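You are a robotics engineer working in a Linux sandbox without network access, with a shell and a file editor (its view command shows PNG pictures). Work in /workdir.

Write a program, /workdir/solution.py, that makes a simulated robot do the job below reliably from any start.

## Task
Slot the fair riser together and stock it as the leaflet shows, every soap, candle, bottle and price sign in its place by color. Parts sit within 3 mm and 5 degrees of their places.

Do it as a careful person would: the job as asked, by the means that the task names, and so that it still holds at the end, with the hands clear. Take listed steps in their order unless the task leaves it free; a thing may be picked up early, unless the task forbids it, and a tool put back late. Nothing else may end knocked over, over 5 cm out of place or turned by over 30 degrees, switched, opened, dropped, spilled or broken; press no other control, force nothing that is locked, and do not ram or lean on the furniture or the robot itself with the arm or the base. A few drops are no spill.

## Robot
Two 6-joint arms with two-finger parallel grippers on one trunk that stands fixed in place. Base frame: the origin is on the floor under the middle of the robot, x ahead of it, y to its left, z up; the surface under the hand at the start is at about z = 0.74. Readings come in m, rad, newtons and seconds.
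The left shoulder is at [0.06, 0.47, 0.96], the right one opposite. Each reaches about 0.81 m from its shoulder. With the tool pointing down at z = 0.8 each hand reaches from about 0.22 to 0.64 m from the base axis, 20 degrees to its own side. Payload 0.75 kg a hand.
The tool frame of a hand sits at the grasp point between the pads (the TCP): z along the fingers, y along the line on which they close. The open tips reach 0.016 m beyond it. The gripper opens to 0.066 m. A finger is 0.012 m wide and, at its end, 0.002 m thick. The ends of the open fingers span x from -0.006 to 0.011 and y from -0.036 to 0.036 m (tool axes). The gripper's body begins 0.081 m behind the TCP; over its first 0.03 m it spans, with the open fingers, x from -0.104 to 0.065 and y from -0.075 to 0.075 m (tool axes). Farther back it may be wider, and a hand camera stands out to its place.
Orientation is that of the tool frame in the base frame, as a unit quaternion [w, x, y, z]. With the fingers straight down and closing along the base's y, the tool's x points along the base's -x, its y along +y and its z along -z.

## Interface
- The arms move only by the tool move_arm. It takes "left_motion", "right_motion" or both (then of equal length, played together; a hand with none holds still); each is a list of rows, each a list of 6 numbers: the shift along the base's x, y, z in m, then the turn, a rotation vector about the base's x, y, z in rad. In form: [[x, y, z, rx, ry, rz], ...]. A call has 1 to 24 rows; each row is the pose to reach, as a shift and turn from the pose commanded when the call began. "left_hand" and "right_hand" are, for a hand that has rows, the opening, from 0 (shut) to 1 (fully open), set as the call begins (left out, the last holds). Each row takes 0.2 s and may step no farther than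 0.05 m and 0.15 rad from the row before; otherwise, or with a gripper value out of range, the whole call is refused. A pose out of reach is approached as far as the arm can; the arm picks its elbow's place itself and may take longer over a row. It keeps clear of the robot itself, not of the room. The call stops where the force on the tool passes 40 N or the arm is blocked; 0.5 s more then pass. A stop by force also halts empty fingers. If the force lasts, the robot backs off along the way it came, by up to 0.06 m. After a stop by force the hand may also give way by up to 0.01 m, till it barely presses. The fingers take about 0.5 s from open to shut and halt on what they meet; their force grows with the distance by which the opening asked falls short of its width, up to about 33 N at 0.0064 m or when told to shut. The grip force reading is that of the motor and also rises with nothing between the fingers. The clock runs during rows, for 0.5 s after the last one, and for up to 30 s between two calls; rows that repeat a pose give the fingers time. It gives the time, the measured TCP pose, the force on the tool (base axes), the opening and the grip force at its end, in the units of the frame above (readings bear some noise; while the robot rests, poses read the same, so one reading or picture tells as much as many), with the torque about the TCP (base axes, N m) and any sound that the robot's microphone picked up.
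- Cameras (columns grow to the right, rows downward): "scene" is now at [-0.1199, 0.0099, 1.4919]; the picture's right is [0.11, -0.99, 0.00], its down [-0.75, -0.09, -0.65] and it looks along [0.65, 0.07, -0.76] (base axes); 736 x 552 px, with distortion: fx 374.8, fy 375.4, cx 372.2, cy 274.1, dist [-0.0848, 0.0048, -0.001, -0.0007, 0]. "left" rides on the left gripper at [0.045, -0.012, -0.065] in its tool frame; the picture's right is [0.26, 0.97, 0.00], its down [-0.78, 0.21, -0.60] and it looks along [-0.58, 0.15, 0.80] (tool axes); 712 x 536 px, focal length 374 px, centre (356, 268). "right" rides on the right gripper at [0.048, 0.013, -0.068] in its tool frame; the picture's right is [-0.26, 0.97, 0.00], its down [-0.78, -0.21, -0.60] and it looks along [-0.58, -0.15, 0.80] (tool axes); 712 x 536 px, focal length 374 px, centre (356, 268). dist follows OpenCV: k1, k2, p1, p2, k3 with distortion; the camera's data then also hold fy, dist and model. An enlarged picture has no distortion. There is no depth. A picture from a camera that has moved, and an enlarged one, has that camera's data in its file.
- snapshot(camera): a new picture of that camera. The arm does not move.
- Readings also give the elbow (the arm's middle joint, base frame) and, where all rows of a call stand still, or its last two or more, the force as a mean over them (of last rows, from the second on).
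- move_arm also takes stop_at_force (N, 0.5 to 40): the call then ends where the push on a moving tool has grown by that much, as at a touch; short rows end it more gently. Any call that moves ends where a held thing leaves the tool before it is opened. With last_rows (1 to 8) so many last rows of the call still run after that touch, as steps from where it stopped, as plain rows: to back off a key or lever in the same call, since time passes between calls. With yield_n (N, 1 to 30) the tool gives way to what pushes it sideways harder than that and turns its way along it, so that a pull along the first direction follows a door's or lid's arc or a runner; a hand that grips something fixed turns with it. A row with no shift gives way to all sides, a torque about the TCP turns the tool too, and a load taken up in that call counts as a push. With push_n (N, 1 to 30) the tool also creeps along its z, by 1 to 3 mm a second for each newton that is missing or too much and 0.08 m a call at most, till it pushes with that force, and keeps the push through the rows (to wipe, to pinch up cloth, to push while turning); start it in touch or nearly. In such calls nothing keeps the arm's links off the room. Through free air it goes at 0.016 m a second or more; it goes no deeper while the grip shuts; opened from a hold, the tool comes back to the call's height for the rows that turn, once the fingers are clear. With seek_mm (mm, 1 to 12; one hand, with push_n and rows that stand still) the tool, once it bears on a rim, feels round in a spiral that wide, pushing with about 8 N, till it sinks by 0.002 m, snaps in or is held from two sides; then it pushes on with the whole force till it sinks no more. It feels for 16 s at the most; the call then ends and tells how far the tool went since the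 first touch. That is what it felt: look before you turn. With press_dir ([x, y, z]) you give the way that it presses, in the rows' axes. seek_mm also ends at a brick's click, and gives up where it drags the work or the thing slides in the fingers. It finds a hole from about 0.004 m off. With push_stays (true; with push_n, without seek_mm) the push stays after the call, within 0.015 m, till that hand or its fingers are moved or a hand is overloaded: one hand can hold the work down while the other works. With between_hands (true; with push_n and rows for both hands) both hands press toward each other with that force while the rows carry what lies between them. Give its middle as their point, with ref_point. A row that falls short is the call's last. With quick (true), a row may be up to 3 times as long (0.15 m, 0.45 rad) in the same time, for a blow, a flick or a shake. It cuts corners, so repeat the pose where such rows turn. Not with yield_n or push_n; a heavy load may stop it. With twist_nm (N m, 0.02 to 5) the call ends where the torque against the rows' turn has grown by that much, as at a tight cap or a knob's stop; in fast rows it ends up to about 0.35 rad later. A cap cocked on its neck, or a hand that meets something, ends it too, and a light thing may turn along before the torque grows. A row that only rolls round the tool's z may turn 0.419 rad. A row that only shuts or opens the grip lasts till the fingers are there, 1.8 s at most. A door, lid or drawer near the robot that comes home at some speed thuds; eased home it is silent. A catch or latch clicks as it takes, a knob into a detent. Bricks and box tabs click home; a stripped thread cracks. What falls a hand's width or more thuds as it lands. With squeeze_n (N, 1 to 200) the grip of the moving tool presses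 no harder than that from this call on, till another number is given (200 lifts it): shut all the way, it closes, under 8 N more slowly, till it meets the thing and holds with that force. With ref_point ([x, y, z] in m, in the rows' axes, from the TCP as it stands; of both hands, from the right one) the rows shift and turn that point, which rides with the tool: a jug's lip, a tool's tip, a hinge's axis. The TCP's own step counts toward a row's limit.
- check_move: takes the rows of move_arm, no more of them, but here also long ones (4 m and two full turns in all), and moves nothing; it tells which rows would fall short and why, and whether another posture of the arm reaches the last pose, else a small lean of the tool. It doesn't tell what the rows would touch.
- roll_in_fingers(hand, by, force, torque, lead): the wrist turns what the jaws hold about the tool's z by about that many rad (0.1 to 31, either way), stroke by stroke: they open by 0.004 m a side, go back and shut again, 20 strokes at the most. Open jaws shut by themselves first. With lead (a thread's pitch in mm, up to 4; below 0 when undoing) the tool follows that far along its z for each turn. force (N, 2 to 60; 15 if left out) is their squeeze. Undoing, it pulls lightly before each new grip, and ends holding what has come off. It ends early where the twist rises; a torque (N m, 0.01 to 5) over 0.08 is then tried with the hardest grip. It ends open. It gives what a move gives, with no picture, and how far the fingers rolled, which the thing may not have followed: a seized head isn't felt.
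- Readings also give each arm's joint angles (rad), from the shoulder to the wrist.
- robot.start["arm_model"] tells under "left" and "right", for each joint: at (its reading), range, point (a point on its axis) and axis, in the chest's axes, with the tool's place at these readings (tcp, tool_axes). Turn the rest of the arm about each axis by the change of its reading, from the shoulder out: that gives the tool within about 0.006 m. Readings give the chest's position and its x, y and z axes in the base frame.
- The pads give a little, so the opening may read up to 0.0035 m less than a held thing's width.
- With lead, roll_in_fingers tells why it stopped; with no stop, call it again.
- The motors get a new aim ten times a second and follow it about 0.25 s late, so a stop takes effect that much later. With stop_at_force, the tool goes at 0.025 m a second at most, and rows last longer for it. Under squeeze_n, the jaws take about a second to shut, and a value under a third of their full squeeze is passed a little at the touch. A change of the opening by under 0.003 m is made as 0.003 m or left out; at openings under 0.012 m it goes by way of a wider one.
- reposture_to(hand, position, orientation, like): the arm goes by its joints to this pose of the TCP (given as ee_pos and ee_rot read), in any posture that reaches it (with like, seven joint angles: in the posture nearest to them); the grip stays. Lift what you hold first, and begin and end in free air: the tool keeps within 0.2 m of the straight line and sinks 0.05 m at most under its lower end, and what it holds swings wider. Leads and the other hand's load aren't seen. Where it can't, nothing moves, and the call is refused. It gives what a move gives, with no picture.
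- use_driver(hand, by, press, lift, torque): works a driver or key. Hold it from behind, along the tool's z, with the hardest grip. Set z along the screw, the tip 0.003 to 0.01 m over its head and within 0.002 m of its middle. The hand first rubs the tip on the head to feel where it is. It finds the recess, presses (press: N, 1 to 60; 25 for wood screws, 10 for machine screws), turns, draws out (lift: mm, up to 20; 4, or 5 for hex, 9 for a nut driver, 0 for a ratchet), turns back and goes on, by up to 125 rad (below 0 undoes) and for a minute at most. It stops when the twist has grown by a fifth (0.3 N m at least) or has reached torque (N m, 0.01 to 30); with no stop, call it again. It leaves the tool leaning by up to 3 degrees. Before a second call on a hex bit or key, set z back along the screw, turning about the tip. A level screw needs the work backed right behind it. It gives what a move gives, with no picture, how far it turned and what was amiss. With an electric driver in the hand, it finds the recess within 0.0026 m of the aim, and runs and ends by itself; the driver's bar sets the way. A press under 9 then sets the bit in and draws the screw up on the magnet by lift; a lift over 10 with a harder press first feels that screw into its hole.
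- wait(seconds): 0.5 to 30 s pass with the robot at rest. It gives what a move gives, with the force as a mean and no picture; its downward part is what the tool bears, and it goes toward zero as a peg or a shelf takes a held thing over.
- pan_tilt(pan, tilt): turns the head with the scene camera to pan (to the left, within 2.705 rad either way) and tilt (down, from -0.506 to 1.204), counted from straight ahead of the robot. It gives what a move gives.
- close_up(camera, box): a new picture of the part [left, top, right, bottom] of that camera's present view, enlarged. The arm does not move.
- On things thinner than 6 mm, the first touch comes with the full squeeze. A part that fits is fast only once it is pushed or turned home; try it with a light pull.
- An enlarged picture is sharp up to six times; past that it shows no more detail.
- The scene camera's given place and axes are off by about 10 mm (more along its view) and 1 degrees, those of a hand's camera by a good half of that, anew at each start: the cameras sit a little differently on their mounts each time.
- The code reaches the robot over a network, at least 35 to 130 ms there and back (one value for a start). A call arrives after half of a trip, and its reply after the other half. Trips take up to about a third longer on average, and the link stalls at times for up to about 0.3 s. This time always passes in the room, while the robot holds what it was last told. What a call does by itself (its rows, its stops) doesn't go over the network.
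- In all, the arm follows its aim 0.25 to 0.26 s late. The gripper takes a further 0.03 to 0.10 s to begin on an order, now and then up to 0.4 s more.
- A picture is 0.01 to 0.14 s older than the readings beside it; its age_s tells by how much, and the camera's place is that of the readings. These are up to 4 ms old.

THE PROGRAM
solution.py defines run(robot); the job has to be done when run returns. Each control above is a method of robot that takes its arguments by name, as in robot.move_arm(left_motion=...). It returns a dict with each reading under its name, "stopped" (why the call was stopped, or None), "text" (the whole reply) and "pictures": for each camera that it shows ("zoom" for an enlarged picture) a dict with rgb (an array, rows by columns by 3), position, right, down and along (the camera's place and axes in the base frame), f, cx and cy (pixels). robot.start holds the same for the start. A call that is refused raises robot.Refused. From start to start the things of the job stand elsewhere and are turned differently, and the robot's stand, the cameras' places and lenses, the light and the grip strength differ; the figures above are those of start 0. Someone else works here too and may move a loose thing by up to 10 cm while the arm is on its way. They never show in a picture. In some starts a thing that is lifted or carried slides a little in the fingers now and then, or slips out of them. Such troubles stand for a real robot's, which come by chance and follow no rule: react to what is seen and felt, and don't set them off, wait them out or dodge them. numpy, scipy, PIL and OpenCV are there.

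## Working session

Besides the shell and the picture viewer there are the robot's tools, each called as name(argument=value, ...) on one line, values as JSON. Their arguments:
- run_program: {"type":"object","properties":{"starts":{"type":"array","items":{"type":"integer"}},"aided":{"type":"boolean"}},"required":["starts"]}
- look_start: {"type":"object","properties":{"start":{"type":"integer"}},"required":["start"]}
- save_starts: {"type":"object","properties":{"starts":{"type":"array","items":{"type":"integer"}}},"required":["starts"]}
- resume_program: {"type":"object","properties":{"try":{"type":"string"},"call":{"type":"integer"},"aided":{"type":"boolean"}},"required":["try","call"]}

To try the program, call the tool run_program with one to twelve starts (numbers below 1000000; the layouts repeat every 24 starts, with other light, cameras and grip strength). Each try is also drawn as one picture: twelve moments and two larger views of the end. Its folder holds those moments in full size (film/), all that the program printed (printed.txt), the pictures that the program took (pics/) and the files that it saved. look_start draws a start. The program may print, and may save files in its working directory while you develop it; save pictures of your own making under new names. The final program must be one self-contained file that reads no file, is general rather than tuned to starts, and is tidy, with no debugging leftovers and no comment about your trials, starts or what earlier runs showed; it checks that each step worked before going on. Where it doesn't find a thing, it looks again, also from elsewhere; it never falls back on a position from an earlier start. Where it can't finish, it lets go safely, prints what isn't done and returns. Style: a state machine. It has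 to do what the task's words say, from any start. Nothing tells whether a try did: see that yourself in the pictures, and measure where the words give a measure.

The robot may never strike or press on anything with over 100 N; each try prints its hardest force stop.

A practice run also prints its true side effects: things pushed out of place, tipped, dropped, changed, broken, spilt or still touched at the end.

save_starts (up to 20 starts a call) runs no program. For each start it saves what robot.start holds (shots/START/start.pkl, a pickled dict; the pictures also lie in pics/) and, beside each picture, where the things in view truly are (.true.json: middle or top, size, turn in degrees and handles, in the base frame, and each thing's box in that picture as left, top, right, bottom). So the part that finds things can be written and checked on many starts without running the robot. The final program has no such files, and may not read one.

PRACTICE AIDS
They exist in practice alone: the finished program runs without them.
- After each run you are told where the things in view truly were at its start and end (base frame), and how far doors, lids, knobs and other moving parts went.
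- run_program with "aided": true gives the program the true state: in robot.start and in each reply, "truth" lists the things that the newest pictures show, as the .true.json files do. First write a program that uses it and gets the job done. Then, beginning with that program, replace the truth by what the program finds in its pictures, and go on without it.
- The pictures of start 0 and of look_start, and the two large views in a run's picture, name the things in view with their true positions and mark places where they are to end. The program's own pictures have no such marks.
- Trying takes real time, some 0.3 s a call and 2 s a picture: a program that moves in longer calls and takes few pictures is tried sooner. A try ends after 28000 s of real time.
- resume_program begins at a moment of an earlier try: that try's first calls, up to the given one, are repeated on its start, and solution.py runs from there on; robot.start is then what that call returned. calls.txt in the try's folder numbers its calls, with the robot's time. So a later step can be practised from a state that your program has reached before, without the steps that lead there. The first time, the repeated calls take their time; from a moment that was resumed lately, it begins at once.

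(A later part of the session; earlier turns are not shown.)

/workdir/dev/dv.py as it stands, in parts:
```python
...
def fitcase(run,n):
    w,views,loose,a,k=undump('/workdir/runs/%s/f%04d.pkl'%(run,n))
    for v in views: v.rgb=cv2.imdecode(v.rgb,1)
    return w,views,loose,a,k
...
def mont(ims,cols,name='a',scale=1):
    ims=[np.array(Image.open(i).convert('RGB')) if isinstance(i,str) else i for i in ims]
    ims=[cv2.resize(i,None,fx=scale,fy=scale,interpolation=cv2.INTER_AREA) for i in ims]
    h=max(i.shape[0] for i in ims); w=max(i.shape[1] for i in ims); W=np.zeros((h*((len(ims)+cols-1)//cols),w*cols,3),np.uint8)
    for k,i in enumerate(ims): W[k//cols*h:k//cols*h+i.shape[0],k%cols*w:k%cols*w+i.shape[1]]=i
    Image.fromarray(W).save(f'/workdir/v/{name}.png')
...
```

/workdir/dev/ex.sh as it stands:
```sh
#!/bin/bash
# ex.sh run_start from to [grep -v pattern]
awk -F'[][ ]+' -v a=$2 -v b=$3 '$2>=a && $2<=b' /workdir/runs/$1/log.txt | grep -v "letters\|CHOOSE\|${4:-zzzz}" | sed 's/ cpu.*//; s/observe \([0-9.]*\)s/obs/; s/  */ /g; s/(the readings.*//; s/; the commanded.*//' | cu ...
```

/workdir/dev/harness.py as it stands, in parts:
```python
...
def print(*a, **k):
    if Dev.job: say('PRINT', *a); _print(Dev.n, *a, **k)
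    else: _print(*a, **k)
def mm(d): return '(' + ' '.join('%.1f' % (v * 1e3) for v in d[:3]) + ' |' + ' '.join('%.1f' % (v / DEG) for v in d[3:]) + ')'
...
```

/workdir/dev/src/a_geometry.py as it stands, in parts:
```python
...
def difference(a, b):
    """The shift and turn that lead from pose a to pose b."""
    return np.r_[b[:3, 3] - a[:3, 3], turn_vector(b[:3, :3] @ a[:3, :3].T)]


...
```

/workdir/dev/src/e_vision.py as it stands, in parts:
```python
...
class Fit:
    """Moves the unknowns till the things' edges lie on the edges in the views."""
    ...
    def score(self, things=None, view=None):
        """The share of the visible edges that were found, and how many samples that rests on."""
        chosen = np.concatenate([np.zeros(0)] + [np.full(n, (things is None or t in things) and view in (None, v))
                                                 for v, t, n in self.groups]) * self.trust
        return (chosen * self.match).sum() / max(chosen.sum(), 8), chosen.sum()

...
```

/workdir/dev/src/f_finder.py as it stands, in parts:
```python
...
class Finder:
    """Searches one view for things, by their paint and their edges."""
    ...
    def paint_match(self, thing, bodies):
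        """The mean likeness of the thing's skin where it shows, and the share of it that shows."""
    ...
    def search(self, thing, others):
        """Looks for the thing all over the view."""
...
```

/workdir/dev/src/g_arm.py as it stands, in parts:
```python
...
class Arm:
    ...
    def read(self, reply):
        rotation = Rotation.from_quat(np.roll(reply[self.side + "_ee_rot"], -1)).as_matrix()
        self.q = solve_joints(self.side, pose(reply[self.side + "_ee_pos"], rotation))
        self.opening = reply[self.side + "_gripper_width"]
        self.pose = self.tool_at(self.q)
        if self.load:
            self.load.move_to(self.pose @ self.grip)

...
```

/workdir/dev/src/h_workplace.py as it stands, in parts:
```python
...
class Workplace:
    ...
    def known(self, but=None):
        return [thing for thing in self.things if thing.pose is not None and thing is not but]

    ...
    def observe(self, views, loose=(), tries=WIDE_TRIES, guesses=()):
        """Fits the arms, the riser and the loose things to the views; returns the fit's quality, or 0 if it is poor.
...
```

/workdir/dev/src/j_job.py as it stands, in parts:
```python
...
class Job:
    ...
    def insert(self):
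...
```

```bash
cd /workdir/dev; cat > ins.py <<'E'
import sys,re
# python ins.py run_start name : compact list of insert attempts
L=open('/workdir/runs/%s/log.txt'%sys.argv[1]).read().split('\n'); on=False; last=''
for i,l in enumerate(L):
    if 'to seat' in l and not on: last=l[l.index('('):].replace(' misfit','')
    if 'INSERT '+sys.argv[2] in l: on=True; out=l[1:5]+' '+l.split()[-3][0]+' '+last+' >'
    elif on and 'nudge' in l:
        m=re.search(r'nudge (\S+) \((\S+) (\S+) (\S+) .*F \[(.*)\]',l); out+=' %s/%s F%s'%(m[4],m[1],','.join('%.0f'%float(x) for x in m[5].split(',')))
    elif on and ('to seat' in l or 'FAILED' in l or 'PRINT' in l): print(out,'>',l[l.index('(') if '(' in l else 12:].replace(' misfit','')[:60]); on=False
E
for a in "36 header" "40 header" "46 header" "44 left" "42 right" "45 left" "45 right" "46 rail"; do set -- $a; echo $a; python ins.py 031_start$1 $2; done; grep "APPROACH left side" ../runs/031_start44/log.txt
```

```text
36 header
 258 l (0.5 -0.4 44.5 |0.1 0.3 0.3) 1.20 > -8.7/-11.8 F27,-3,2 -13.0/-11.8 F27,-3,1 -12.0/-11.8 F28,-2,-1 -8.0/-11.8 F23,-3,1 > (0.2 -0.4 3.2 |0.0 -0.7 -0.0) 0.44
 280 l (-0.3 -0.3 45.7 |-0.4 -0.0 0.1) 0.52 > -12.4/-11.6 F30,-4,2 -10.9/-11.6 F31,-3,1 -9.0/-11.6 F29,-2,0 -7.4/-11.6 F19,-2,2 > (0.5 -0.6 4.8 |-0.1 -0.9 -0.1) 0.64
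 301 l (0.1 0.1 45.9 |0.1 0.0 -0.2) 0.54 > -10.1/-11.8 F26,-2,2 -12.6/-11.8 F26,-2,-0 -11.6/-11.8 F27,-2,0 -7.7/-11.8 F1,1,-2 > (0.5 -0.2 3.1 |0.0 -0.8 -0.2) 0.90
 320 l (0.3 -0.5 45.7 |-0.0 -0.2 -0.1) 0.52 > -12.6/-12.1 F27,-2,3 -10.8/-12.1 F27,-3,1 -12.6/-12.1 F28,-2,1 -7.3/-12.1 F20,-1,1 > (0.1 -0.3 3.0 |-0.0 -0.7 -0.1) 0.29
 341 l (-0.5 0.1 43.9 |-0.0 0.2 -0.3) 1.26 > -10.5/-12.0 F23,-3,0 -13.0/-12.0 F28,-2,0 -8.5/-12.0 F25,-2,1 -7.5/-12.0 F18,-1,1 > (0.1 0.3 6.5 |0.0 -0.9 -0.0) 0.33
 361 l (-0.7 -0.3 43.8 |0.0 -0.1 -0.1) 0.94 > -11.4/-12.1 F27,-2,2 -12.1/-12.1 F25,-2,0 -13.2/-12.1 F29,-3,-0 -7.5/-12.1 F22,-2,1 > (0.2 -0.6 2.0 |-0.1 -0.7 -0.0) 0.63
40 header
 255 l (-0.1 -0.4 44.4 |0.1 0.0 -0.1) 0.36 > -10.5/-11.6 F11,-2,-1 -10.0/-11.6 F19,-6,3 -9.8/-11.6 F20,-5,3 -2.3/-11.6 F16,-2,8 > (0.1 -0.9 12.7 |-3.2 -0.1 -0.1) 1.18
 268 l (-0.1 0.4 45.9 |0.2 -0.2 -0.0) 0.38 > -13.1/-12.0 F9,-3,-1 -12.5/-12.0 F13,-5,-0 -7.5/-12.0 F17,-5,4 -0.8/-12.0 F14,-3,7 > (0.0 -0.9 12.6 |-3.2 -0.2 -0.2) 1.15
 287 l (-0.3 -0.4 44.1 |-0.1 -0.2 0.0) 0.43 > -10.1/-11.5 F22,-7,3 -11.9/-11.5 F15,-5,1 -8.5/-11.5 F20,-5,4 -1.4/-11.5 F10,-2,6 > (0.0 -1.0 13.0 |-3.1 -0.7 -0.2) 1.19
 305 l (0.1 1.0 44.7 |0.2 0.0 0.2) 1.01 > -10.9/-11.5 F21,-7,2 -10.0/-11.5 F21,-6,3 -9.4/-11.5 F21,-6,3 -1.7/-11.5 F15,-3,8 > (0.1 -1.0 13.0 |-3.1 -0.1 -0.1) 1.22
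 322 l (-0.2 0.8 46.7 |0.2 0.2 0.2) 0.85 > -11.4/-11.7 F23,-7,4 -10.9/-11.7 F21,-7,3 -9.6/-11.7 F20,-6,2 -10.0/-11.7 F7,-1,-1 > (1.3 -0.4 3.5 |-1.2 -1.0 0.3) 2.11
 339 l (0.2 -0.8 44.4 |0.1 0.0 0.1) 0.79 > -12.5/-11.8 F24,-8,4 -11.4/-11.8 F24,-7,3 -12.1/-11.8 F25,-7,1 -8.7/-11.8 F20,-5,2 > (1.0 -0.4 0.3 |0.1 -0.0 0.2) 1.53
46 header
 510 l (-0.4 -0.2 44.9 |-0.2 0.1 0.0) 0.44 > -11.3/-11.7 F24,-7,3 -9.7/-11.7 F21,-5,2 -9.2/-11.7 F20,-6,2 -8.3/-11.7 F14,-3,3 > (1.1 -0.4 6.4 |-0.9 -0.6 0.0) 1.13
 529 l (-0.1 0.9 44.2 |0.2 -0.0 0.0) 0.90 > -11.7/-11.8 F23,-6,3 -11.0/-11.8 F21,-7,2 -8.3/-11.8 F20,-6,2 -10.7/-11.8 F18,-5,2 > (0.9 -0.4 3.9 |-1.0 -0.7 0.1) 1.13
 542 l (-0.2 -0.1 45.3 |-0.0 0.1 -0.0) 0.19 > -12.2/-11.8 F19,-6,2 -11.1/-11.8 F21,-7,3 -8.0/-11.8 F21,-5,4 -3.7/-11.8 F18,-5,6 > (0.5 -0.7 11.6 |-3.5 -0.4 -0.0) 0.98
 567 l (0.2 -1.0 45.4 |0.0 -0.1 -0.1) 0.99 > -13.0/-11.9 F25,-8,4 -11.6/-11.9 F24,-8,3 -11.0/-11.9 F14,-5,-0 -7.7/-11.9 F17,-5,3 > (1.4 -0.1 1.8 |-0.0 -0.4 0.1) 1.61
44 left
  54 l (-0.1 -0.2 14.1 |0.1 -0.2 -0.0) 0.19 > -4.0/-8.1 F-5,3,7 -0.4/-8.1 F-8,3,18 > (3.5 -2.9 10.5 |0.2 -0.0 -0.4) 3.48
  74 l (0.3 -0.2 13.5 |0.0 0.0 -0.1) 0.31 > -4.4/-7.8 F0,-0,7 -0.3/-7.8 F-5,2,16 > (5.0 -2.6 9.3 |-0.0 -0.1 -0.4) 5.00
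  91 l (-0.2 0.2 14.4 |-0.1 0.1 -0.1) 0.36 > -7.5/-8.2 F-2,2,6 -1.4/-8.2 F-5,3,14 > (-0.8 -0.0 5.6 |0.5 2.7 -0.1) 0.87
 105 l (-0.1 -0.3 13.9 |-0.2 0.1 -0.0) 0.33 > -6.8/-7.9 F-1,1,7 -1.3/-7.9 F-10,3,17 > (-2.9 0.0 6.8 |0.6 2.9 -0.1) 2.98
 126 l (0.2 -1.3 13.7 |-0.2 -0.0 -0.3) 1.62 > -5.5/-7.8 F-1,3,5 -2.7/-7.8 F-7,3,15 > (-2.5 0.0 5.5 |0.4 2.7 -0.1) 2.60
 148 l (-0.0 0.1 13.1 |0.1 0.1 0.3) 0.40 > -6.5/-8.0 F-1,1,8 -1.8/-8.0 F-9,4,17 > (-1.3 0.1 5.7 |0.4 2.6 -0.2) 1.40
42 right
  92 r (-0.2 0.2 12.3 |-0.1 -0.1 0.1) 0.26 > -3.5/-7.1 F-1,0,4 -4.8/-7.1 F-2,-6,7 > (-1.3 0.4 6.5 |-0.1 1.9 0.0) 1.32
 115 r (0.2 0.7 15.3 |0.1 0.1 0.0) 0.73 > -4.8/-7.9 F-1,-2,4 -6.6/-7.9 F-3,-6,6 > (1.8 0.0 3.1 |0.2 0.2 -0.4) 1.83
 137 r (0.5 -0.1 13.6 |-0.0 0.0 0.3) 0.52 > -10.2/-9.1 F-5,-6,3 -5.0/-9.1 F-9,-13,8 > (1.5 -0.4 0.3 |-0.5 -0.6 0.0) 1.54
45 left
  58 l (0.5 0.1 12.8 |-0.1 0.0 -0.1) 0.50 > -4.8/-8.0 F-3,2,4 -2.4/-8.0 F-0,0,6 > (-0.5 0.2 7.9 |0.2 1.5 0.3) 0.59
  69 l (-0.0 -0.0 15.5 |-0.0 -0.1 0.0) 0.05 > -7.7/-8.8 F3,2,2 -7.2/-8.8 F0,2,4 > (0.6 -0.2 0.8 |0.3 0.1 0.2) 0.63
45 right
 101 r (0.4 -0.2 14.2 |-0.1 -0.1 -0.0) 0.35 > -7.4/-8.1 F1,2,4 -6.0/-8.1 F-1,-1,4 > (0.4 0.1 0.8 |0.1 -0.4 0.1) 0.39
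 175 r (-0.2 0.2 13.6 |0.1 -0.1 -0.1) 0.40 > -7.8/-7.8 F-2,-2,3 -6.2/-7.8 F-2,-1,5 > (-0.7 0.2 0.4 |0.2 0.3 -0.0) 0.71
46 rail
 607 l (-0.3 0.0 27.9 |-0.1 0.2 0.1) 0.61 > -11.7/-11.8 F1,1,6 -12.3/-11.8 F3,0,4 > (0.2 -0.2 5.9 |-2.0 0.5 -0.1) 0.49
 622 l (-0.1 0.3 27.4 |0.0 0.1 -0.0) 0.29 > -10.2/-11.2 F3,-0,4 -11.1/-11.2 F2,0,5 > (0.1 -0.2 4.3 |1.2 -0.3 -0.3) 0.77
 639 l (-0.4 -0.2 27.9 |-0.3 0.0 -0.2) 0.86 > -11.5/-11.7 F2,-0,5 -11.9/-11.7 F2,-1,4 > (-0.1 -0.0 5.4 |-0.0 -0.3 -0.0) 0.19
[  22    30] APPROACH left side right at [ 85.   0. 100.] z [-0.97  0.   -0.26] y [ 0. -1.  0.] cpu 11
[  34    53] APPROACH left side left at [ 1.  0. 70.] z [ 0.71  0.   -0.71] y [0. 1. 0.] cpu 15
```

```bash
cd /workdir/dev; python ins.py 031_start28 "purple" | cut -c1-150 | awk 'NR<4 || NR%3==0'; grep -E "APPROACH purple" ../runs/031_start28/log.txt | cut -c1-120; echo; python ins.py 031_start41 rail;  W=140 bash ex.sh 031_start41 318 366 "move\|settle\|nudge\|to seat"
```

```text
 707 l (-0.6 0.1 8.0 |0.1 0.6 0.1) 0.69 > -0.4/-9.6 F-10,8,12 > (1.4 -1.3 7.5 |-0.4 -0.1 -0.2) 1.44
 721 l (0.4 0.3 7.7 |-0.0 0.0 -0.1) 0.47 > 0.1/-9.6 F-1,3,13 > (1.2 -1.1 7.4 |-0.2 -0.4 -0.2) 1.25
 738 l (-0.3 -0.2 7.5 |0.0 -0.0 0.2) 0.42 > -0.1/-9.5 F-4,5,13 > (0.5 -1.2 7.3 |-0.6 -0.6 -0.2) 1.17
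 776 l (-0.1 -1.1 7.7 |0.0 0.1 0.1) 1.06 > 0.0/-9.7 F-7,9,16 > (0.4 -1.1 7.3 |-0.2 -0.5 -0.4) 1.05
 822 l (0.3 0.1 8.9 |-0.3 -0.1 -0.1) 0.30 > 0.1/-10.9 F-6,8,25 > (1.1 -1.1 8.6 |-0.7 -1.4 -0.2) 1.18
 890 l (-2.6 0.5 5.5 |0.3 0.2 0.2) 2.64 > -0.3/-7.4 F-6,5,17 > (-2.1 -1.2 5.1 |-0.9 -0.5 -0.0) 2.08
 948 l (-0.4 -0.2 9.2 |0.2 0.1 0.0) 0.43 > -0.1/-11.1 F-5,6,23 > (1.3 -1.2 9.0 |-0.3 -1.4 -0.2) 1.43
 996 l (-0.1 -0.1 7.5 |0.1 -0.0 0.0) 0.14 > -0.2/-9.5 F-4,4,14 > (0.6 -1.3 7.3 |-0.6 -0.4 -0.1) 1.28
1037 l (-3.4 -1.2 5.8 |-0.4 5.2 -0.2) 3.42 > -2.5/-10.0 F-4,6,11 >    observe FAILED [0.39 0.28 0.42 0.42 0.44 0.27 0.22 0.39 0
1120 l (-0.4 0.5 8.1 |0.1 -0.0 0.2) 0.55 > -8.0/-10.2 F1,0,6 > (0.3 -0.7 0.6 |0.1 0.2 0.7) 0.67
[ 659  1146] APPROACH purple soap left at [ 0.  0. 30.] z [ 0.5  -0.   -0.87] y [-0. -1.  0.] cpu 76
[ 663  1155] APPROACH purple soap left at [ 0.  0. 30.] z [ 0.5   0.   -0.87] y [ 0. -1.  0.] cpu 76
[ 670  1163] APPROACH purple soap left at [-9.  0. 30.] z [ 0.87  0.   -0.5 ] y [0. 1. 0.] cpu 78
[ 686  1196] APPROACH purple soap left at [ 0.  0. 30.] z [ 0.5  -0.   -0.87] y [-0. -1.  0.] cpu 78
[1097  2085] APPROACH purple soap left at [ 0. -0. 12.] z [0.71 0.   0.71] y [ 0. -1.  0.] cpu 306

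 329 r (0.1 -0.6 27.8 |-0.2 -0.4 -0.1) 0.63 > -10.2/-11.6 F1,0,4 -12.8/-11.6 F0,0,4 > (6.0 -1.5 29.9 |-0.4 4.8 -0.2) 6.45
 352 r (6.7 -4.3 12.5 |3.4 13.6 3.0) 12.87 > -11.8/-11.5 F1,1,4 -12.1/-11.5 F1,-1,4 >    observe FAILED [0.36 0.36 0.38 0.32 0.47 0.47 0.36 0.35 0
[ 318 540] obs q0.72 n1 S:0.85/626 key 0.88/105 r:0.75/218 key 0.71/28 rail(0.2 0.2 -0.2 |-0.1 -0.0 -0.1)
[ 325 557] obs q0.73 n1 S:0.84/624 key 0.89/104 r:0.77/219 key 0.72/28 rail(-0.1 -0.2 -0.1 |-0.1 -0.1 0.1)
[ 329 571] INSERT rail right 
[ 333 576] obs q0.67 n6 S:0.79/557 key 0.69/94 r:0.73/156 key 0.68/31 rail(6.3 -2.0 24.7 |-0.7 4.7 -0.3)
[ 336 579] obs q0.60 n12 S:0.77/603 key 0.59/90 r:0.75/179 key 0.68/31 rail(4.5 4.7 -15.7 |0.7 -0.9 0.4)
[ 336 579] ALIGN rail right 
[ 340 589] obs q0.57 n12 S:0.62/580 key 0.55/92 r:0.72/208 key 0.72/33 rail(3.6 3.9 -8.4 |-1.4 4.9 -0.8) left side(-0.0 1.1 0.0 |-0.1 0.0 -0
[ 349 615] obs q0.60 n12 S:0.77/525 key 0.59/81 r:0.70/191 key 0.66/27 rail(6.7 -4.4 -15.4 |3.5 13.7 3.0) right(-0.2 0.6 0.5 |0.0 -0.1 0.1)
[ 352 629] INSERT rail right 
[ 356 634] observe FAILED [0.36 0.36 0.38 0.32 0.47 0.47 0.36 0.35 0.36 0.36 0.4 0.39]
[ 356 634] observe FAILED [0.37 0.39]
[ 356 634] PRINT insert: the rail is not seen in the hand
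[ 356 634] RECOVER rail right 
[ 357 639] INSPECT rail right 
[ 359 639] obs q0.66 n5 S:0.84/478 key 0.54/8 r:0.81/245 key 0.88/36 rail(3.5 -11.7 18.8 |-0.3 -11.1 -0.7)
[ 359 639] ROUTE rail right 
[ 359 639] BRING rail right 
[ 362 642] obs q0.54 n12 S:0.78/437 key 0.50/47 r:0.77/158 key 0.86/33 rail(7.8 -10.0 15.5 |-1.4 -12.5 -0.8)
[ 362 642] ALIGN rail right 
[ 366 652] observe FAILED [0.13 0.13 0.35 0.35 0.36 0.36 0.13 0.12 0.23 0.13 0.2 0.19]
[ 366 652] observe FAILED [0.32 0.32]
[ 366 652] PRINT align: the rail is not seen in the hand
[ 366 652] RECOVER rail right 
```

```bash
cd /workdir/dev; W=150 bash ex.sh 031_start45 98 200 "move\|settle\|nudge" | head -70
```

```text
[ 98 158] obs q0.70 n1 S:0.78/307 key 0.69/69 r:0.86/273 key 0.84/123 right side(0.2 0.2 -0.0 |0.0 -0.1 -0.1)
[ 98 158] to seat (0.8 0.3 14.5 |0.1 0.0 0.1) misfit 0.82
[ 101 162] obs q0.71 n1 S:0.79/307 key 0.70/68 r:0.85/275 key 0.83/124 right side(-0.1 -0.1 0.0 |0.0 -0.0 -0.0)
[ 101 162] to seat (0.4 -0.2 14.2 |-0.1 -0.1 -0.0) misfit 0.35
[ 101 162] INSERT right side right 
[ 105 167] obs q0.71 n1 S:0.77/272 key 0.70/62 r:0.84/263 key 0.85/121 right side(-0.1 -0.5 0.0 |-0.1 -0.1 0.0) right(-0.3 -0.4 0.0 |-0.1 -0.0 0.1)
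[ 105 167] to seat (0.4 0.1 0.8 |0.1 -0.4 0.1) misfit 0.39
[ 105 167] RELEASE right side right 
[ 109 171] obs q0.69 n1 S:0.80/230 key 0.68/55 r:0.76/276 key 0.70/129 right side(0.6 -0.0 0.5 |0.1 -0.8 0.2) right(-0.1 0.3 0.5 |0.1 -0.0 -0.0)
[ 109 171] to seat (0.7 -0.1 0.5 |0.1 -0.8 0.2) misfit 0.74
[ 109 171] REVIEW right side right 
[ 114 179] obs q0.75 n1 S:0.86/1138 
[ 114 179] PLAN soap shelf right 
[ 114 179] pick ('left', 'cost 2.9', 'at [ 0. 0. 10.] z [ 0. 0. -1.] y [0. 1. 0.]') 0.0s
[ 114 179] APPROACH soap shelf left at [ 0. 0. 10.] z [ 0. 0. -1.] y [0. 1. 0.]
[ 117 184] obs q0.92 n1 l:0.93/574 key 0.94/253 soap shelf(-0.0 0.2 -0.2 |0.0 -0.0 0.0) left(0.4 -0.1 0.1 |-0.0 -0.0 0.1)
[ 120 188] obs q0.91 n1 l:0.93/540 key 0.94/295 soap shelf(0.0 0.1 -0.1 |0.0 0.0 -0.0) left(-0.0 -0.1 0.1 |-0.0 -0.1 -0.0)
[ 120 188] GRASP soap shelf left 
[ 123 194] ROUTE soap shelf left 
[ 123 194] BRING soap shelf left 
[ 127 201] obs q0.70 n1 S:0.84/834 key 0.86/319 l:0.83/453 key 0.89/319 soap shelf(1.5 -1.0 0.6 |-0.2 0.4 0.3) right side(0.2 -0.1 0.3 |-0.1 0.1 -0.0)
[ 127 201] to seat (-12.5 -1.3 36.5 |-0.2 0.5 0.4) misfit 13.36
[ 127 201] ALIGN soap shelf left 
[ 131 209] obs q0.69 n1 S:0.85/795 key 0.89/324 l:0.83/442 key 0.89/319 soap shelf(-0.1 0.2 -0.2 |-0.0 0.1 0.0)
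[ 131 209] to seat (-0.9 -0.0 12.2 |0.2 0.2 0.3) misfit 1.65
[ 134 213] obs q0.55 n12 S:0.77/798 key 0.90/319 l:0.78/459 key 0.89/320 soap shelf(0.2 -0.2 0.2 |-0.1 -0.1 0.0) right side(-0.7 0.2 -0.0 |0.0 -0.0 -0
[ 134 213] to seat (0.5 -0.8 15.7 |-0.3 0.0 0.4) misfit 1.34
[ 135 219] INSERT soap shelf left 
[ 139 223] obs q0.68 n1 S:0.79/766 key 0.88/321 l:0.83/447 key 0.88/326 soap shelf(-0.1 -0.3 0.2 |-2.2 0.1 -0.2) left side(0.1 -0.3 -0.0 |1.3 0.0 0.1)
[ 139 223] to seat (-0.4 -3.6 6.8 |-2.6 -0.1 -0.0) misfit 3.77
[ 142 225] obs q0.60 n12 S:0.81/822 key 0.89/322 l:0.79/470 key 0.88/326 soap shelf(-0.3 -0.1 0.6 |-0.1 0.1 -0.1) left side(-0.5 0.2 -0.1 |-1.0 -0.0 -
[ 142 225] to seat (-1.3 -3.3 22.1 |-2.4 0.3 -0.3) misfit 3.41
[ 142 225] ALIGN soap shelf left 
[ 142 225] PUT_AWAY soap shelf left 
[ 142 225] SET_DOWN soap shelf left 
[ 148 244] REVIEW soap shelf left 
[ 153 251] obs q0.75 n1 S:0.80/1008 
[ 153 251] LOCATE right side left 
[ 156 256] obs q0.75 n1 r:0.81/240 right(0.4 -0.1 -0.6 |-0.1 0.1 -0.1)
[ 156 256] seek risi 0.68
[ 156 256] obs q0.81 n1 r:0.84/354 key 0.87/132 right side(-0.1 -0.1 0.0 |-0.0 0.0 -0.0)
[ 156 256] to seat (0.5 -0.9 1.2 |-6.7 -0.2 -0.0) misfit 0.99
[ 156 256] PLAN right side left 
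[ 156 256] pick ('right', 'cost 1.3', 'at [45. 0. 80.] z [ 0.71 0. -0.71] y [0. 1. 0.]') 0.0s
[ 156 256] APPROACH right side right at [45. 0. 80.] z [ 0.71 0. -0.71] y [0. 1. 0.]
[ 159 261] obs q0.80 n1 r:0.84/252 key 0.81/157 right side(0.3 0.4 -0.1 |0.1 -0.1 0.0)
[ 159 261] to seat (0.9 -0.5 1.1 |-6.6 -0.2 0.0) misfit 0.87
[ 162 264] obs q0.82 n1 r:0.84/249 key 0.82/164 right side(0.2 -0.0 0.0 |-0.0 0.1 0.1)
[ 162 264] to seat (1.2 -0.5 1.2 |-6.6 -0.2 0.1) misfit 1.15
[ 162 264] GRASP right side right 
[ 165 270] ROUTE right side right 
[ 165 270] BRING right side right 
[ 168 272] obs q0.75 n1 S:0.79/355 key 0.76/75 r:0.87/138 key 0.84/100 right side(0.2 -0.2 -0.5 |-0.1 0.3 -0.0) base(0.4 0.4 -0.0 |-0.0 0.0 0.2)
[ 168 272] to seat (-10.4 -3.9 30.8 |-0.3 0.4 -0.3) misfit 10.43
[ 168 272] ALIGN right side right 
[ 172 279] obs q0.76 n1 S:0.78/351 key 0.76/77 r:0.87/141 key 0.86/100 right side(-0.0 -0.1 -0.2 |0.0 0.0 0.0)
[ 172 279] to seat (0.1 1.0 15.0 |0.3 -0.1 -0.4) misfit 1.55
[ 175 283] obs q0.77 n1 S:0.78/334 key 0.77/76 r:0.88/143 key 0.86/101 right side(-0.1 0.1 0.2 |0.0 -0.0 0.0)
[ 175 283] to seat (-0.2 0.2 13.6 |0.1 -0.1 -0.1) misfit 0.40
[ 175 283] INSERT right side right 
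[ 179 288] obs q0.74 n1 S:0.78/286 key 0.73/67 r:0.86/128 key 0.83/82 right side(-1.1 0.0 0.7 |0.1 0.7 0.1)
[ 179 288] to seat (-0.7 0.2 0.4 |0.2 0.3 -0.0) misfit 0.71
[ 179 288] RELEASE right side right 
[ 183 292] obs q0.75 n1 S:0.78/255 key 0.75/53 r:0.84/203 key 0.77/102 right side(0.2 0.2 0.3 |0.3 -0.2 0.1)
[ 183 292] to seat (0.2 0.2 0.2 |0.3 -0.2 0.1) misfit 0.35
[ 183 292] REVIEW right side right 
[ 187 296] obs q0.75 n1 S:0.84/995 
[ 187 296] PLAN soap shelf right 
[ 187 296] pick ('left', 'cost 1.4', 'at [0. 0. 2.] z [-0.26 0. -0.97] y [0. 1. 0.]') 0.0s
[ 187 296] APPROACH soap shelf left at [0. 0. 2.] z [-0.26 0. -0.97] y [0. 1. 0.]
```

```bash
cd /workdir/dev; cat > crop.py <<'E'
import sys; from dv import *
# python crop.py scale cols run:n[:kind] ...
ims=[]
for a in sys.argv[3:]:
    r,n,*k=a.split(':'); ims.append('/workdir/runs/%s/o%04d_%s.jpg'%(r,int(n),k[0] if k else 'obs'))
mont(ims,int(sys.argv[2]),'a',float(sys.argv[1]))
E
python crop.py 0.9 1 031_start41:325 031_start41:333
```

```text
(no output)
```

View /workdir/v/a.png

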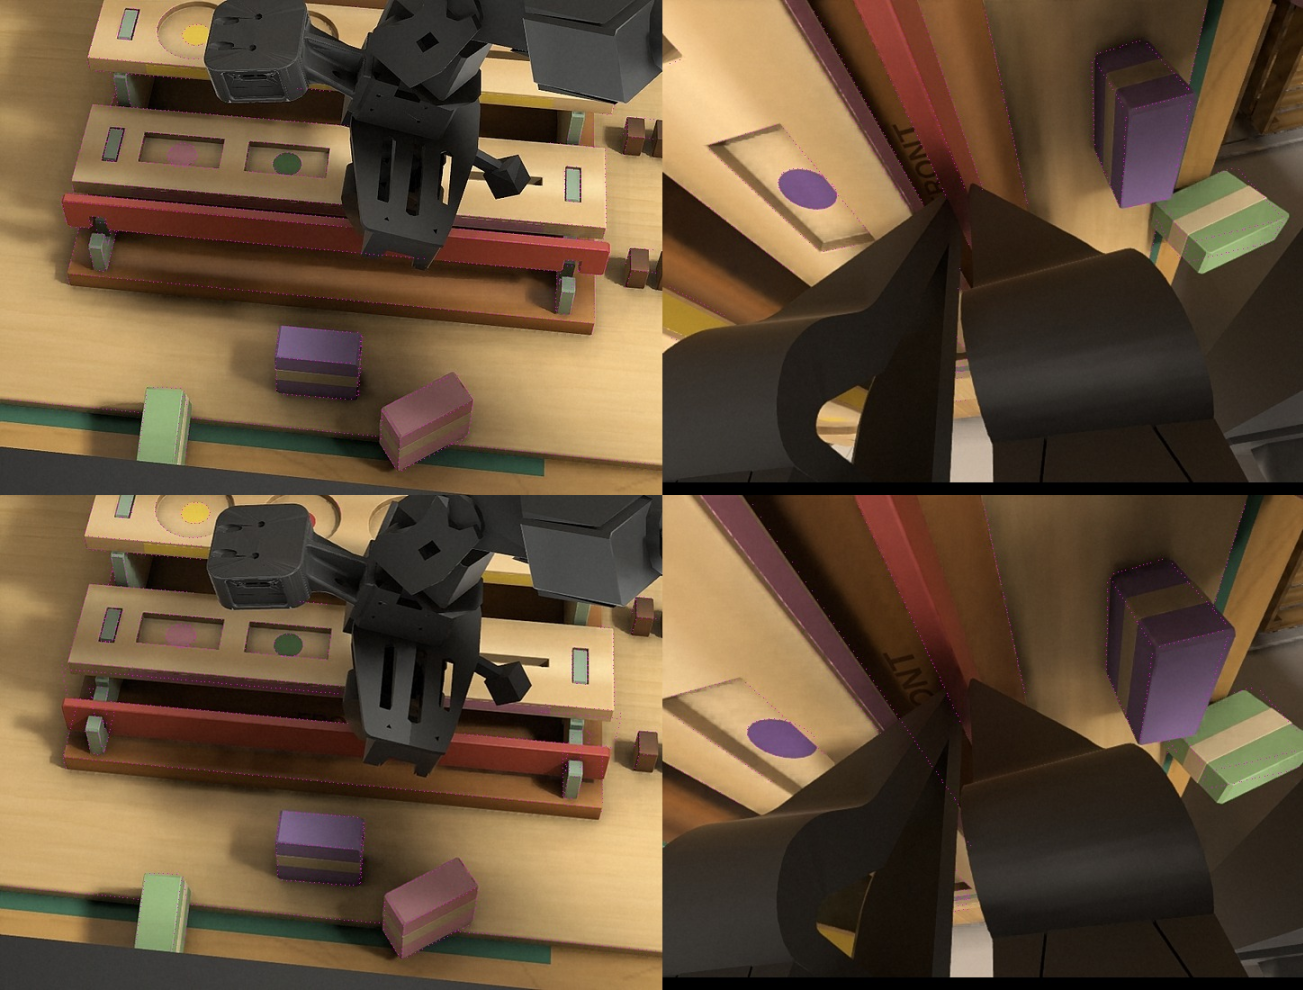

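```bash
cd /workdir/dev; cat src/e_vision.py; cat t5.py
```

```text
# ---------------------------------------------------------------- fitting shapes to pictures

class View:
    """One picture with the pose of its camera; `screens` are the parts of the robot as they stood."""

    def __init__(self, picture, eye_pose, screens=(), arm=None):
        self.rgb = picture["rgb"]
        self.focal = float(picture["f"])
        self.centre = np.array([picture["cx"], picture["cy"]]) - 0.5
        self.size = np.array(self.rgb.shape[1::-1])
        self.pose, self.screens, self.arm = eye_pose, list(screens), arm

    @cached_property
    def smooth(self):
        return cv2.GaussianBlur(self.rgb.astype(np.float32), (0, 0), 0.7)

    @cached_property
    def usable(self):
        """The pixels that lie well inside the picture; a stitched one has black gaps."""
        filled = cv2.dilate(self.rgb.max(2), np.ones((5, 5)))
        return cv2.erode(filled, np.ones((15, 15)), borderValue=0) > 0

    @property
    def eye(self):
        return self.pose[:3, 3]

    def project(self, points):
        seen = apply(inverse(self.pose), points)
        return seen[..., :2] / np.maximum(seen[..., 2:], 1e-4) * self.focal + self.centre, seen[..., 2]

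    def rays(self, pixels):
        flat = (np.atleast_2d(pixels) - self.centre) / self.focal
        return np.c_[flat, np.ones(len(flat))] @ self.pose[:3, :3].T

    def inside(self, pixels, depth):
        columns, rows = np.clip(pixels, 0, self.size - 1).astype(int).T
        return (depth > 0.02) & self.usable[rows, columns]

    def shows(self, points, bodies):
        return self.inside(*self.project(points)) & ~hidden(self.eye, points, bodies + self.screens)


def sample(image, pixels):
    """The image's values at an array of pixel rows."""
    return cv2.remap(image, pixels.astype(np.float32), None, cv2.INTER_LINEAR)


def hidden(eye, points, bodies):
    """Which points the bodies hide from the eye."""
    result = np.zeros(len(points), bool)
    if not len(points):
        return result
    rays = points - eye
    lengths = np.linalg.norm(rays, axis=1)
    for body in bodies:
        to_centre = body.centre - eye
        nearest = np.clip(rays @ to_centre / lengths, 0, lengths)
        passing = to_centre @ to_centre - 2 * nearest * (rays @ to_centre) / lengths + nearest ** 2
        index = np.nonzero((passing < body.shape.radius ** 2) & ~result)[0]
        if len(index):
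            start, local = apply(inverse(body.pose), eye), rays[index] @ body.pose[:3, :3]
            for solid in body.shape.solids:
                result[index] |= solid.crossed(start, local)
    return result


def facing(shape, eyes, index=slice(None)):
    """Which edge samples would show from eyes in the shape's frame, if nothing hid them."""
    edges, kind = shape.edges[index], shape.edge_kind[index]
    a, b = (eyes @ edges[:, i].T > (edges[:, i] * edges[:, 0]).sum(1) for i in (2, 3))
    return np.where(kind == OUTLINE, a ^ b, np.where(kind == SHARP, a | b, a & b))


def visible_edges(view, thing, bodies, gap):
    """Edge samples that show in the view, about `gap` pixels apart."""
    index = np.nonzero(facing(thing.shape, apply(inverse(thing.pose), view.eye)))[0]
    edges = thing.shape.edges[index]
    pixels, depth = view.project(apply(thing.pose, edges[:, 0]))
    onward = view.project(apply(thing.pose, edges[:, 0] + edges[:, 1] * Shape.EDGE_STEP * MM))[0]
    step = np.minimum(np.linalg.norm(onward - pixels, axis=1), gap) * view.inside(pixels, depth)
    index = index[np.diff(np.floor(np.cumsum(step) / gap), prepend=0) > 0]
    probes = apply(thing.pose, thing.shape.edges[index, 4])
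    return index[~hidden(view.eye, probes, bodies + view.screens)]


def edge_peaks(view, pixels, tangents, normals, reach, count=5):
    """The strongest steps of colour across each edge sample: their offsets and weights."""
    steps = np.arange(-reach - 2, reach + 3, dtype=np.float32)
    across = pixels[:, None] + steps[:, None] * normals[:, None]
    profile = sum(sample(view.smooth, np.clip(across + along * tangents[:, None], 0, view.size - 1))
                  for along in (-2, 0, 2)) / 3
    slope = np.linalg.norm(profile[:, 2:] - profile[:, :-2], axis=2) / 2
    before, at, after = slope[:, :-2], slope[:, 1:-1], slope[:, 2:]
    offset = steps[2:-2] + np.clip((before - after) / np.minimum(2 * (before - 2 * at + after), -1e-6), -.5, .5)
    weight = np.where((at >= before) & (at > after), at * at / (at * at + 25), 0)
    best = np.argsort(-weight, axis=1)[:, :count]
    return np.take_along_axis(offset, best, 1), np.take_along_axis(weight, best, 1)


class Unknown:
    """A rigid motion to be found, shared by views and things, with its expected covariance."""

    def __init__(self, members, pivot, covariance):
        self.members = list(members)
        self.pivot = np.array(pivot, float)
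        self.prior = self.covariance = covariance
        self.root = np.linalg.cholesky(covariance)
        self.state = np.zeros(6)

    def move(self, step):
        change = self.root @ step
        motion = twist(change, self.pivot)
        self.pivot, self.state = self.pivot + change[:3], self.state + step
        for member in self.members:
            member.pose = motion @ member.pose

    def effect(self, points, directions):
        """How far the points move along the directions for each unit of the state."""
        return np.c_[directions, np.cross(points - self.pivot, directions)] @ self.root


class Fit:
    """Moves the unknowns till the things' edges lie on the edges in the views."""

    def __init__(self, views, things, bodies, unknowns, seed=0):
        self.views, self.things, self.bodies, self.unknowns = views, things, bodies, unknowns
        self.random = np.random.default_rng(seed)
        self.seen = {}
        rows = self.measure(2, 8)[0]
        for i, unknown in enumerate(unknowns):
            spread = np.linalg.norm(rows[:, 6 * i:6 * i + 6], axis=1)
            reach = min(2.5 * np.percentile(spread[spread > 0], 75), 90) if spread.any() else 0
            while reach > 7:
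                self.search(i, int(reach))
                self.seen = {}
                reach /= 2.5
        for reach, widths in ((8, (3, 2.5, 2, 1.5)), (5, (1.5, 1.2, 1, 1)), (4, (1, .8, .8))):
            self.descend(reach, widths)
            self.seen = {} if reach == 8 else self.seen
        for i, unknown in enumerate(unknowns):
            unknown.covariance = unknown.root @ self.covariance[6 * i:6 * i + 6, 6 * i:6 * i + 6] @ unknown.root.T

    def measure(self, reach, gap, only=None):
        """For every edge sample: its motion in pixels per unknown, and the edges found near it."""
        rows, offsets, weights = [np.zeros((0, 6 * len(self.unknowns)))], [np.zeros((0, 5))], [np.zeros((0, 5))]
        trust, slack, self.groups = [np.zeros(0)], [np.zeros(0)], []
        for view, thing in itertools.product(self.views, self.things):
            if only and (thing in only.members) == (view in only.members):
                continue
            if (view, thing, gap) not in self.seen:
                self.seen[view, thing, gap] = visible_edges(view, thing, self.bodies, gap)
            index = self.seen[view, thing, gap]
            if not len(index):
                continue
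            edges = thing.shape.edges[index]
            points = apply(thing.pose, edges[:, 0])
            pixels, depth = view.project(points)
            tangents = view.project(apply(thing.pose, edges[:, 0] + 1e-4 * edges[:, 1]))[0] - pixels
            tangents /= np.linalg.norm(tangents, axis=1)[:, None] + 1e-12
            normals = np.c_[-tangents[:, 1], tangents[:, 0]]
            gain = np.c_[normals * view.focal, -(normals * (pixels - view.centre)).sum(1)]
            gain = gain / depth[:, None] @ view.pose[:3, :3].T
            offset, weight = edge_peaks(view, pixels, tangents, normals, reach)
            signs = [(thing in u.members) - (view in u.members) for u in self.unknowns]
            rows.append(np.hstack([sign * u.effect(points, gain) if sign else np.zeros((len(index), 6))
                                   for sign, u in zip(signs, self.unknowns)]))
            offsets.append(offset)
            weights.append(weight)
            trust.append(thing.shape.edge_trust[index])
            slack.append(0.2 * MM * view.focal / depth)
            self.groups.append((view, thing, len(index)))
        self.trust, self.slack = np.concatenate(trust), np.concatenate(slack)
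        return np.vstack(rows), np.vstack(offsets), np.vstack(weights)

    def search(self, i, reach, tries=1200):
        """A random search over one unknown's linearised motion, narrowing round by round."""
        unknown = self.unknowns[i]
        rows, offsets, weights = self.measure(reach, 8, unknown)
        if not len(rows):
            return
        some = self.random.permutation(len(rows))[:300]
        rows, offsets = rows[some, 6 * i:6 * i + 6], offsets[some]
        weights = weights[some] * self.trust[some, None] / self.trust[some].mean()
        steps, mean, spread = np.arange(-reach, reach + 1), np.zeros(6), np.eye(6)
        for width in np.geomspace(max(reach / 5, 1.5), max(reach / 20, 1.2), 6):
            gain = (weights[..., None] * np.exp(-0.5 * ((steps - offsets[..., None]) / width) ** 2)).max(1)
            gain -= gain.mean(1, keepdims=True)
            gain[:, [0, -1]] = 0
            root = np.linalg.cholesky(spread + 1e-9 * np.eye(6))
            trials = np.vstack([mean, mean + self.random.standard_normal((tries, 6)) @ root.T])
            column = np.clip(np.rint(trials @ rows.T).astype(int) + reach, 0, 2 * reach)
            score = gain[np.arange(len(rows)), column].mean(1) - 0.002 * ((trials + unknown.state) ** 2).sum(1)
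            best = trials[np.argsort(-score)[:tries // 40]]
            mean, spread = best[:8].mean(0), 1.5 * np.cov(best.T)
        unknown.move(mean)

    def descend(self, reach, widths):
        """Reweighted least squares on the nearest strong edge of each sample."""
        rows, offsets, weights = self.measure(reach, 5)
        state = np.concatenate([u.state for u in self.unknowns])
        step, every = np.zeros(len(state)), np.arange(len(rows))
        for width in widths:
            errors = offsets - (rows @ step)[:, None]
            matches = weights * np.exp(-0.5 * errors ** 2 / (width ** 2 + self.slack[:, None] ** 2))
            best = matches.argmax(1)
            self.match = matches[every, best]
            weighted = rows.T * (self.match * self.trust / (2 + 4 * self.slack ** 2))
            self.covariance = np.linalg.inv(weighted @ rows + np.eye(len(step)))
            step = step + self.covariance @ (weighted @ errors[every, best] - step - state)
        for unknown, part in zip(self.unknowns, step.reshape(-1, 6)):
            unknown.move(part)

    def score(self, things=None, view=None):
        """The share of the visible edges that were found, and how many samples that rests on."""
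        chosen = np.concatenate([np.zeros(0)] + [np.full(n, (things is None or t in things) and view in (None, v))
                                                 for v, t, n in self.groups]) * self.trust
        return (chosen * self.match).sum() / max(chosen.sum(), 8), chosen.sum()

    def quality(self, keys):
        """The worst score of the key things or of the rest in any view; what hardly shows counts little."""
        rest = [thing for thing in self.things if thing not in keys]
        scores = [self.score(group, view) for group in (keys, rest) for view in self.views]
        return min([(share * count + 0.75 * 15) / (count + 15) for share, count in scores] + [self.score(keys or None)[0]])
from dv import *
run=sys.argv[1]
for n in sys.argv[2:]:
    w,views,loose,a,k=fitcase(run,int(n)); old={m:m.pose for m in loose+w.rig.arms}; t0=time.process_time()
    fit=w.observe(views,loose)
    print(n,'%.1fs'%(time.process_time()-t0), fit and ('q%.2f'%fit.quality(loose[:1]),' '.join('%.2f/%.0f key %.2f/%.0f'%(*fit.score(None,v),*fit.score(loose[:1],v)) for v in views),' '.join((getattr(m,'name',None) or m.side)+mm(difference(p,m.pose)) for m,p in old.items() if abs(m.pose-p).max()>2e-4)))
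```

```bash
cd /workdir/dev; cat > t13.py <<'E'
# replay observe with details of each try: python t13.py run:n ...
from dv import *
import dv
REC=[]
q0=Fit.quality
def quality(self,keys):
    q=q0(self,keys); w=CUR[0]; rest=[t for t in self.things if t not in keys]
    pm=[]
    if keys:
        for v in self.views:
            if v not in FD: FD[v]=Finder(v,w.bench,w.room,w.known())
            pm.append('%.2f/%.1f'%FD[v].paint_match(keys[0],w.known(but=keys[0])))
    REC.append('  q%.2f key %s rest %s paint %s %s'%(q,' '.join('%.2f/%.0f'%self.score(keys,v) for v in self.views),' '.join('%.2f/%.0f'%self.score(rest,v) for v in self.views),' '.join(pm),mm(difference(CUR[1],keys[0].pose)) if keys else ''))
    if DET: REC.append('      '+' '.join('%s:%s %.2f/%.0f'%('S' if not v.arm else 'h',t.name[:6],*self.score([t],v)) for v,t,n in self.groups))
    return q
Fit.quality=quality; CUR=[0,0]; FD={}; DET=int(os.environ.get('D',0))
for a in sys.argv[1:]:
    run,n=a.split(':'); w,views,loose,aa,k=fitcase(run,int(n)); CUR[:]=[w,loose[0].pose if loose else None]; REC.clear()
    r=w.observe(views,loose,*aa,**k); print(a,loose and loose[0].name,'%.2f'%r); print('\n'.join(REC[:int(os.environ.get('N',99))]))
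E
D=1 N=2 python t13.py 031_start41:333; python t13.py 031_start41:333 031_start45:134; grep -h "observe" ../runs/031_*/log.txt | grep -o " n[0-9]* \|FAILED" | sort | uniq -c
```

```text
031_start41:333 rail 0.66
  q0.58 key 0.79/89 0.49/28 rest 0.85/510 0.70/157 paint 0.22/0.8 0.40/0.1 (0.4 0.0 0.1 |-0.3 -0.4 -0.1)
      S:base 0.83/52 S:left s 0.84/49 S:right  0.87/37 S:soap s 0.87/247 S:candle 0.86/70 S:rail 0.79/89 S:bench 0.81/55 h:base 0.47/14 h:left s 0.54/5 h:soap s 0.72/132 h:rail 0.49/28 h:bench 0.58/6
031_start41:333 rail 0.66
  q0.58 key 0.79/89 0.49/28 rest 0.85/510 0.70/157 paint 0.22/0.8 0.40/0.1 (0.4 0.0 0.1 |-0.3 -0.4 -0.1)
  q0.58 key 0.79/89 0.50/28 rest 0.85/509 0.70/157 paint 0.22/0.8 0.40/0.1 (0.4 0.0 0.2 |-0.3 -0.4 -0.1)
  q0.58 key 0.79/89 0.49/28 rest 0.85/510 0.72/153 paint 0.22/0.8 0.41/0.1 (0.5 0.0 0.1 |-0.4 -0.4 -0.2)
  q0.58 key 0.79/89 0.49/28 rest 0.85/510 0.72/151 paint 0.22/0.8 0.40/0.1 (0.5 -0.0 0.0 |-0.4 -0.4 -0.2)
  q0.53 key 0.69/93 0.41/28 rest 0.81/467 0.75/127 paint 0.00/0.7 0.03/0.1 (3.0 -0.3 29.7 |-6.5 3.8 -4.6)
  q0.67 key 0.69/96 0.64/30 rest 0.82/469 0.75/124 paint 0.00/0.7 0.00/0.1 (4.9 3.0 26.9 |1.1 4.5 1.0)
031_start45:134 soap shelf 0.55
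  q0.55 key 0.90/319 0.89/320 rest 0.69/478 0.53/139 paint 0.89/0.7 0.77/0.7 (0.2 -0.2 0.2 |-0.1 -0.1 0.0)
  q0.55 key 0.90/319 0.89/320 rest 0.69/478 0.53/139 paint 0.89/0.7 0.77/0.7 (0.2 -0.2 0.2 |-0.1 -0.1 0.0)
  q0.55 key 0.90/319 0.89/320 rest 0.69/478 0.53/139 paint 0.89/0.7 0.77/0.7 (0.2 -0.2 0.2 |-0.1 -0.1 0.0)
  q0.55 key 0.90/319 0.89/320 rest 0.69/478 0.53/139 paint 0.89/0.7 0.77/0.7 (0.2 -0.2 0.2 |-0.1 -0.1 0.0)
  q0.55 key 0.90/319 0.89/320 rest 0.69/477 0.53/141 paint 0.89/0.7 0.77/0.7 (0.2 -0.2 0.2 |-0.1 -0.1 0.0)
  q0.55 key 0.90/319 0.89/320 rest 0.69/479 0.53/142 paint 0.89/0.7 0.77/0.7 (0.2 -0.2 0.2 |-0.1 -0.1 0.0)
  q0.57 key 0.90/319 0.89/320 rest 0.69/478 0.55/141 paint 0.89/0.7 0.77/0.7 (0.3 -0.3 0.3 |-0.1 -0.1 0.1)
  q0.57 key 0.90/319 0.89/320 rest 0.69/479 0.55/139 paint 0.89/0.7 0.77/0.7 (0.3 -0.3 0.3 |-0.1 -0.1 0.1)
  q0.57 key 0.90/319 0.88/320 rest 0.69/479 0.55/139 paint 0.89/0.7 0.77/0.7 (0.3 -0.3 0.3 |-0.1 -0.1 0.1)
  q0.46 key 0.87/322 0.88/319 rest 0.69/477 0.42/130 paint 0.90/0.7 0.77/0.7 (-0.4 -0.3 1.4 |-0.2 -0.6 0.0)
  q0.57 key 0.90/319 0.88/320 rest 0.69/480 0.56/140 paint 0.89/0.7 0.77/0.7 (0.3 -0.3 0.3 |-0.1 -0.1 0.1)
  q0.57 key 0.90/319 0.88/320 rest 0.69/478 0.55/140 paint 0.89/0.7 0.77/0.7 (0.3 -0.3 0.4 |-0.1 -0.1 0.1)
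   2028  n1 
      1  n10 
      3  n11 
    176  n12 
     42  n2 
     21  n3 
      4  n34 
      2  n4 
      5  n5 
      2  n6 
     14  n7 
      2  n8 
      7  n9 
     44 FAILED
```

```bash
cd /workdir/dev; W=150 bash ex.sh 031_start28 655 712 "move\|settle\|nudge" | head -40; python - <<'E'
import sys; sys.path.insert(0,'/workdir/dev')
from dv import *
import re
fs=sorted(glob.glob('/workdir/runs/031_start28/o0[67]*_obs.jpg')); print([os.path.basename(f)[1:5] for f in fs if 655<int(os.path.basename(f)[1:5])<715])
E
```

```text
[ 655 1141] obs q0.72 n1 S:0.83/784 key 0.71/47 l:0.83/484 key 0.73/48 green soap(1.3 -1.2 0.4 |-0.4 -1.0 0.4) left(-0.1 0.0 0.3 |-0.0 -0.2 -0.0)
[ 655 1141] to seat (1.4 -1.0 0.4 |-0.3 -1.0 0.3) misfit 1.56
[ 655 1141] REVIEW green soap left 
[ 659 1146] obs q0.75 n1 S:0.86/766 
[ 659 1146] PLAN purple soap left 
[ 659 1146] pick ('left', 'cost 1.7', 'at [ 0. 0. 30.] z [ 0.5 -0. -0.87] y [-0. -1. 0.]') 0.0s
[ 659 1146] APPROACH purple soap left at [ 0. 0. 30.] z [ 0.5 -0. -0.87] y [-0. -1. 0.]
[ 663 1155] obs q0.71 n3 l:0.79/90 key 0.72/62 purple soap(-5.8 -1.9 10.0 |-4.8 6.1 -2.9) left(-0.9 -0.2 -0.6 |0.1 0.0 -0.1)
[ 663 1155] PLAN purple soap left 
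[ 663 1155] pick ('left', 'cost 1.9', 'at [ 0. 0. 30.] z [ 0.5 0. -0.87] y [ 0. -1. 0.]') 0.0s
[ 663 1155] APPROACH purple soap left at [ 0. 0. 30.] z [ 0.5 0. -0.87] y [ 0. -1. 0.]
[ 666 1157] obs q0.69 n1 l:0.75/86 key 0.69/64 purple soap(0.3 -0.5 -0.1 |-0.8 0.4 0.5)
[ 669 1160] obs q0.64 n12 l:0.72/101 key 0.65/77 purple soap(2.6 0.3 -0.2 |-0.1 3.9 1.0)
[ 669 1160] seek puso 0.17 LY
[ 669 1160] obs q0.72 n1 l:0.78/95 key 0.72/70 purple soap(-0.2 -0.0 -0.0 |0.0 0.0 -0.1)
[ 670 1163] PLAN purple soap left 
[ 670 1163] pick ('left', 'cost 5.2', 'at [-9. 0. 30.] z [ 0.87 0. -0.5 ] y [0. 1. 0.]') 0.4s
[ 670 1163] APPROACH purple soap left at [-9. 0. 30.] z [ 0.87 0. -0.5 ] y [0. 1. 0.]
[ 674 1172] obs q0.71 n1 l:0.82/179 key 0.71/66 purple soap(-3.0 -1.3 -0.3 |0.1 0.3 -0.2)
[ 677 1175] obs q0.82 n1 l:0.83/150 key 0.83/78 purple soap(-2.1 -0.1 0.1 |0.3 -0.2 0.1)
[ 677 1175] GRASP purple soap left 
[ 680 1180] ROUTE purple soap left 
[ 680 1180] SET_DOWN purple soap left 
[ 686 1196] PLAN purple soap left 
[ 686 1196] pick ('left', 'cost 1.3', 'at [ 0. 0. 30.] z [ 0.5 -0. -0.87] y [-0. -1. 0.]') 0.0s
[ 686 1196] APPROACH purple soap left at [ 0. 0. 30.] z [ 0.5 -0. -0.87] y [-0. -1. 0.]
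[ 690 1204] obs q0.68 n1 l:0.76/87 key 0.68/64 purple soap(0.6 -0.9 0.0 |0.0 0.2 2.1)
[ 693 1207] obs q0.64 n1 l:0.69/79 key 0.71/76 purple soap(-0.5 0.0 0.0 |-0.1 0.2 0.5)
[ 693 1207] GRASP purple soap left 
[ 696 1212] ROUTE purple soap left 
[ 696 1212] BRING purple soap left 
[ 699 1218] obs q0.59 n12 S:0.79/758 key 0.55/56 l:0.79/308 key 0.66/73 purple soap(-1.3 1.1 2.7 |0.1 1.7 0.2) left(0.7 0.5 0.0 |-0.1 0.1 0.1) base(-0
[ 699 1218] to seat (-16.0 2.3 31.8 |0.1 2.1 -0.2) misfit 16.09
[ 699 1218] ALIGN purple soap left 
[ 703 1228] obs q0.61 n12 S:0.79/733 key 0.58/57 l:0.77/261 key 0.65/75 purple soap(0.0 -0.1 0.5 |-0.0 0.3 -0.1)
[ 703 1228] to seat (0.9 -0.6 8.7 |-0.1 0.4 -0.4) misfit 1.05
[ 706 1234] obs q0.65 n3 S:0.80/731 key 0.63/59 l:0.74/272 key 0.71/68 purple soap(-0.3 -0.2 0.4 |-0.2 0.6 0.1)
[ 706 1234] to seat (-0.6 0.1 8.0 |0.1 0.6 0.1) misfit 0.69
[ 707 1238] INSERT purple soap left 
[ 710 1240] obs q0.62 n12 S:0.80/743 key 0.59/58 l:0.80/262 key 0.72/72 purple soap(-0.3 0.0 0.2 |0.3 0.3 -0.1)
['0659', '0663', '0666', '0669', '0674', '0677', '0690', '0693', '0699', '0703', '0706', '0710', '0713']
```

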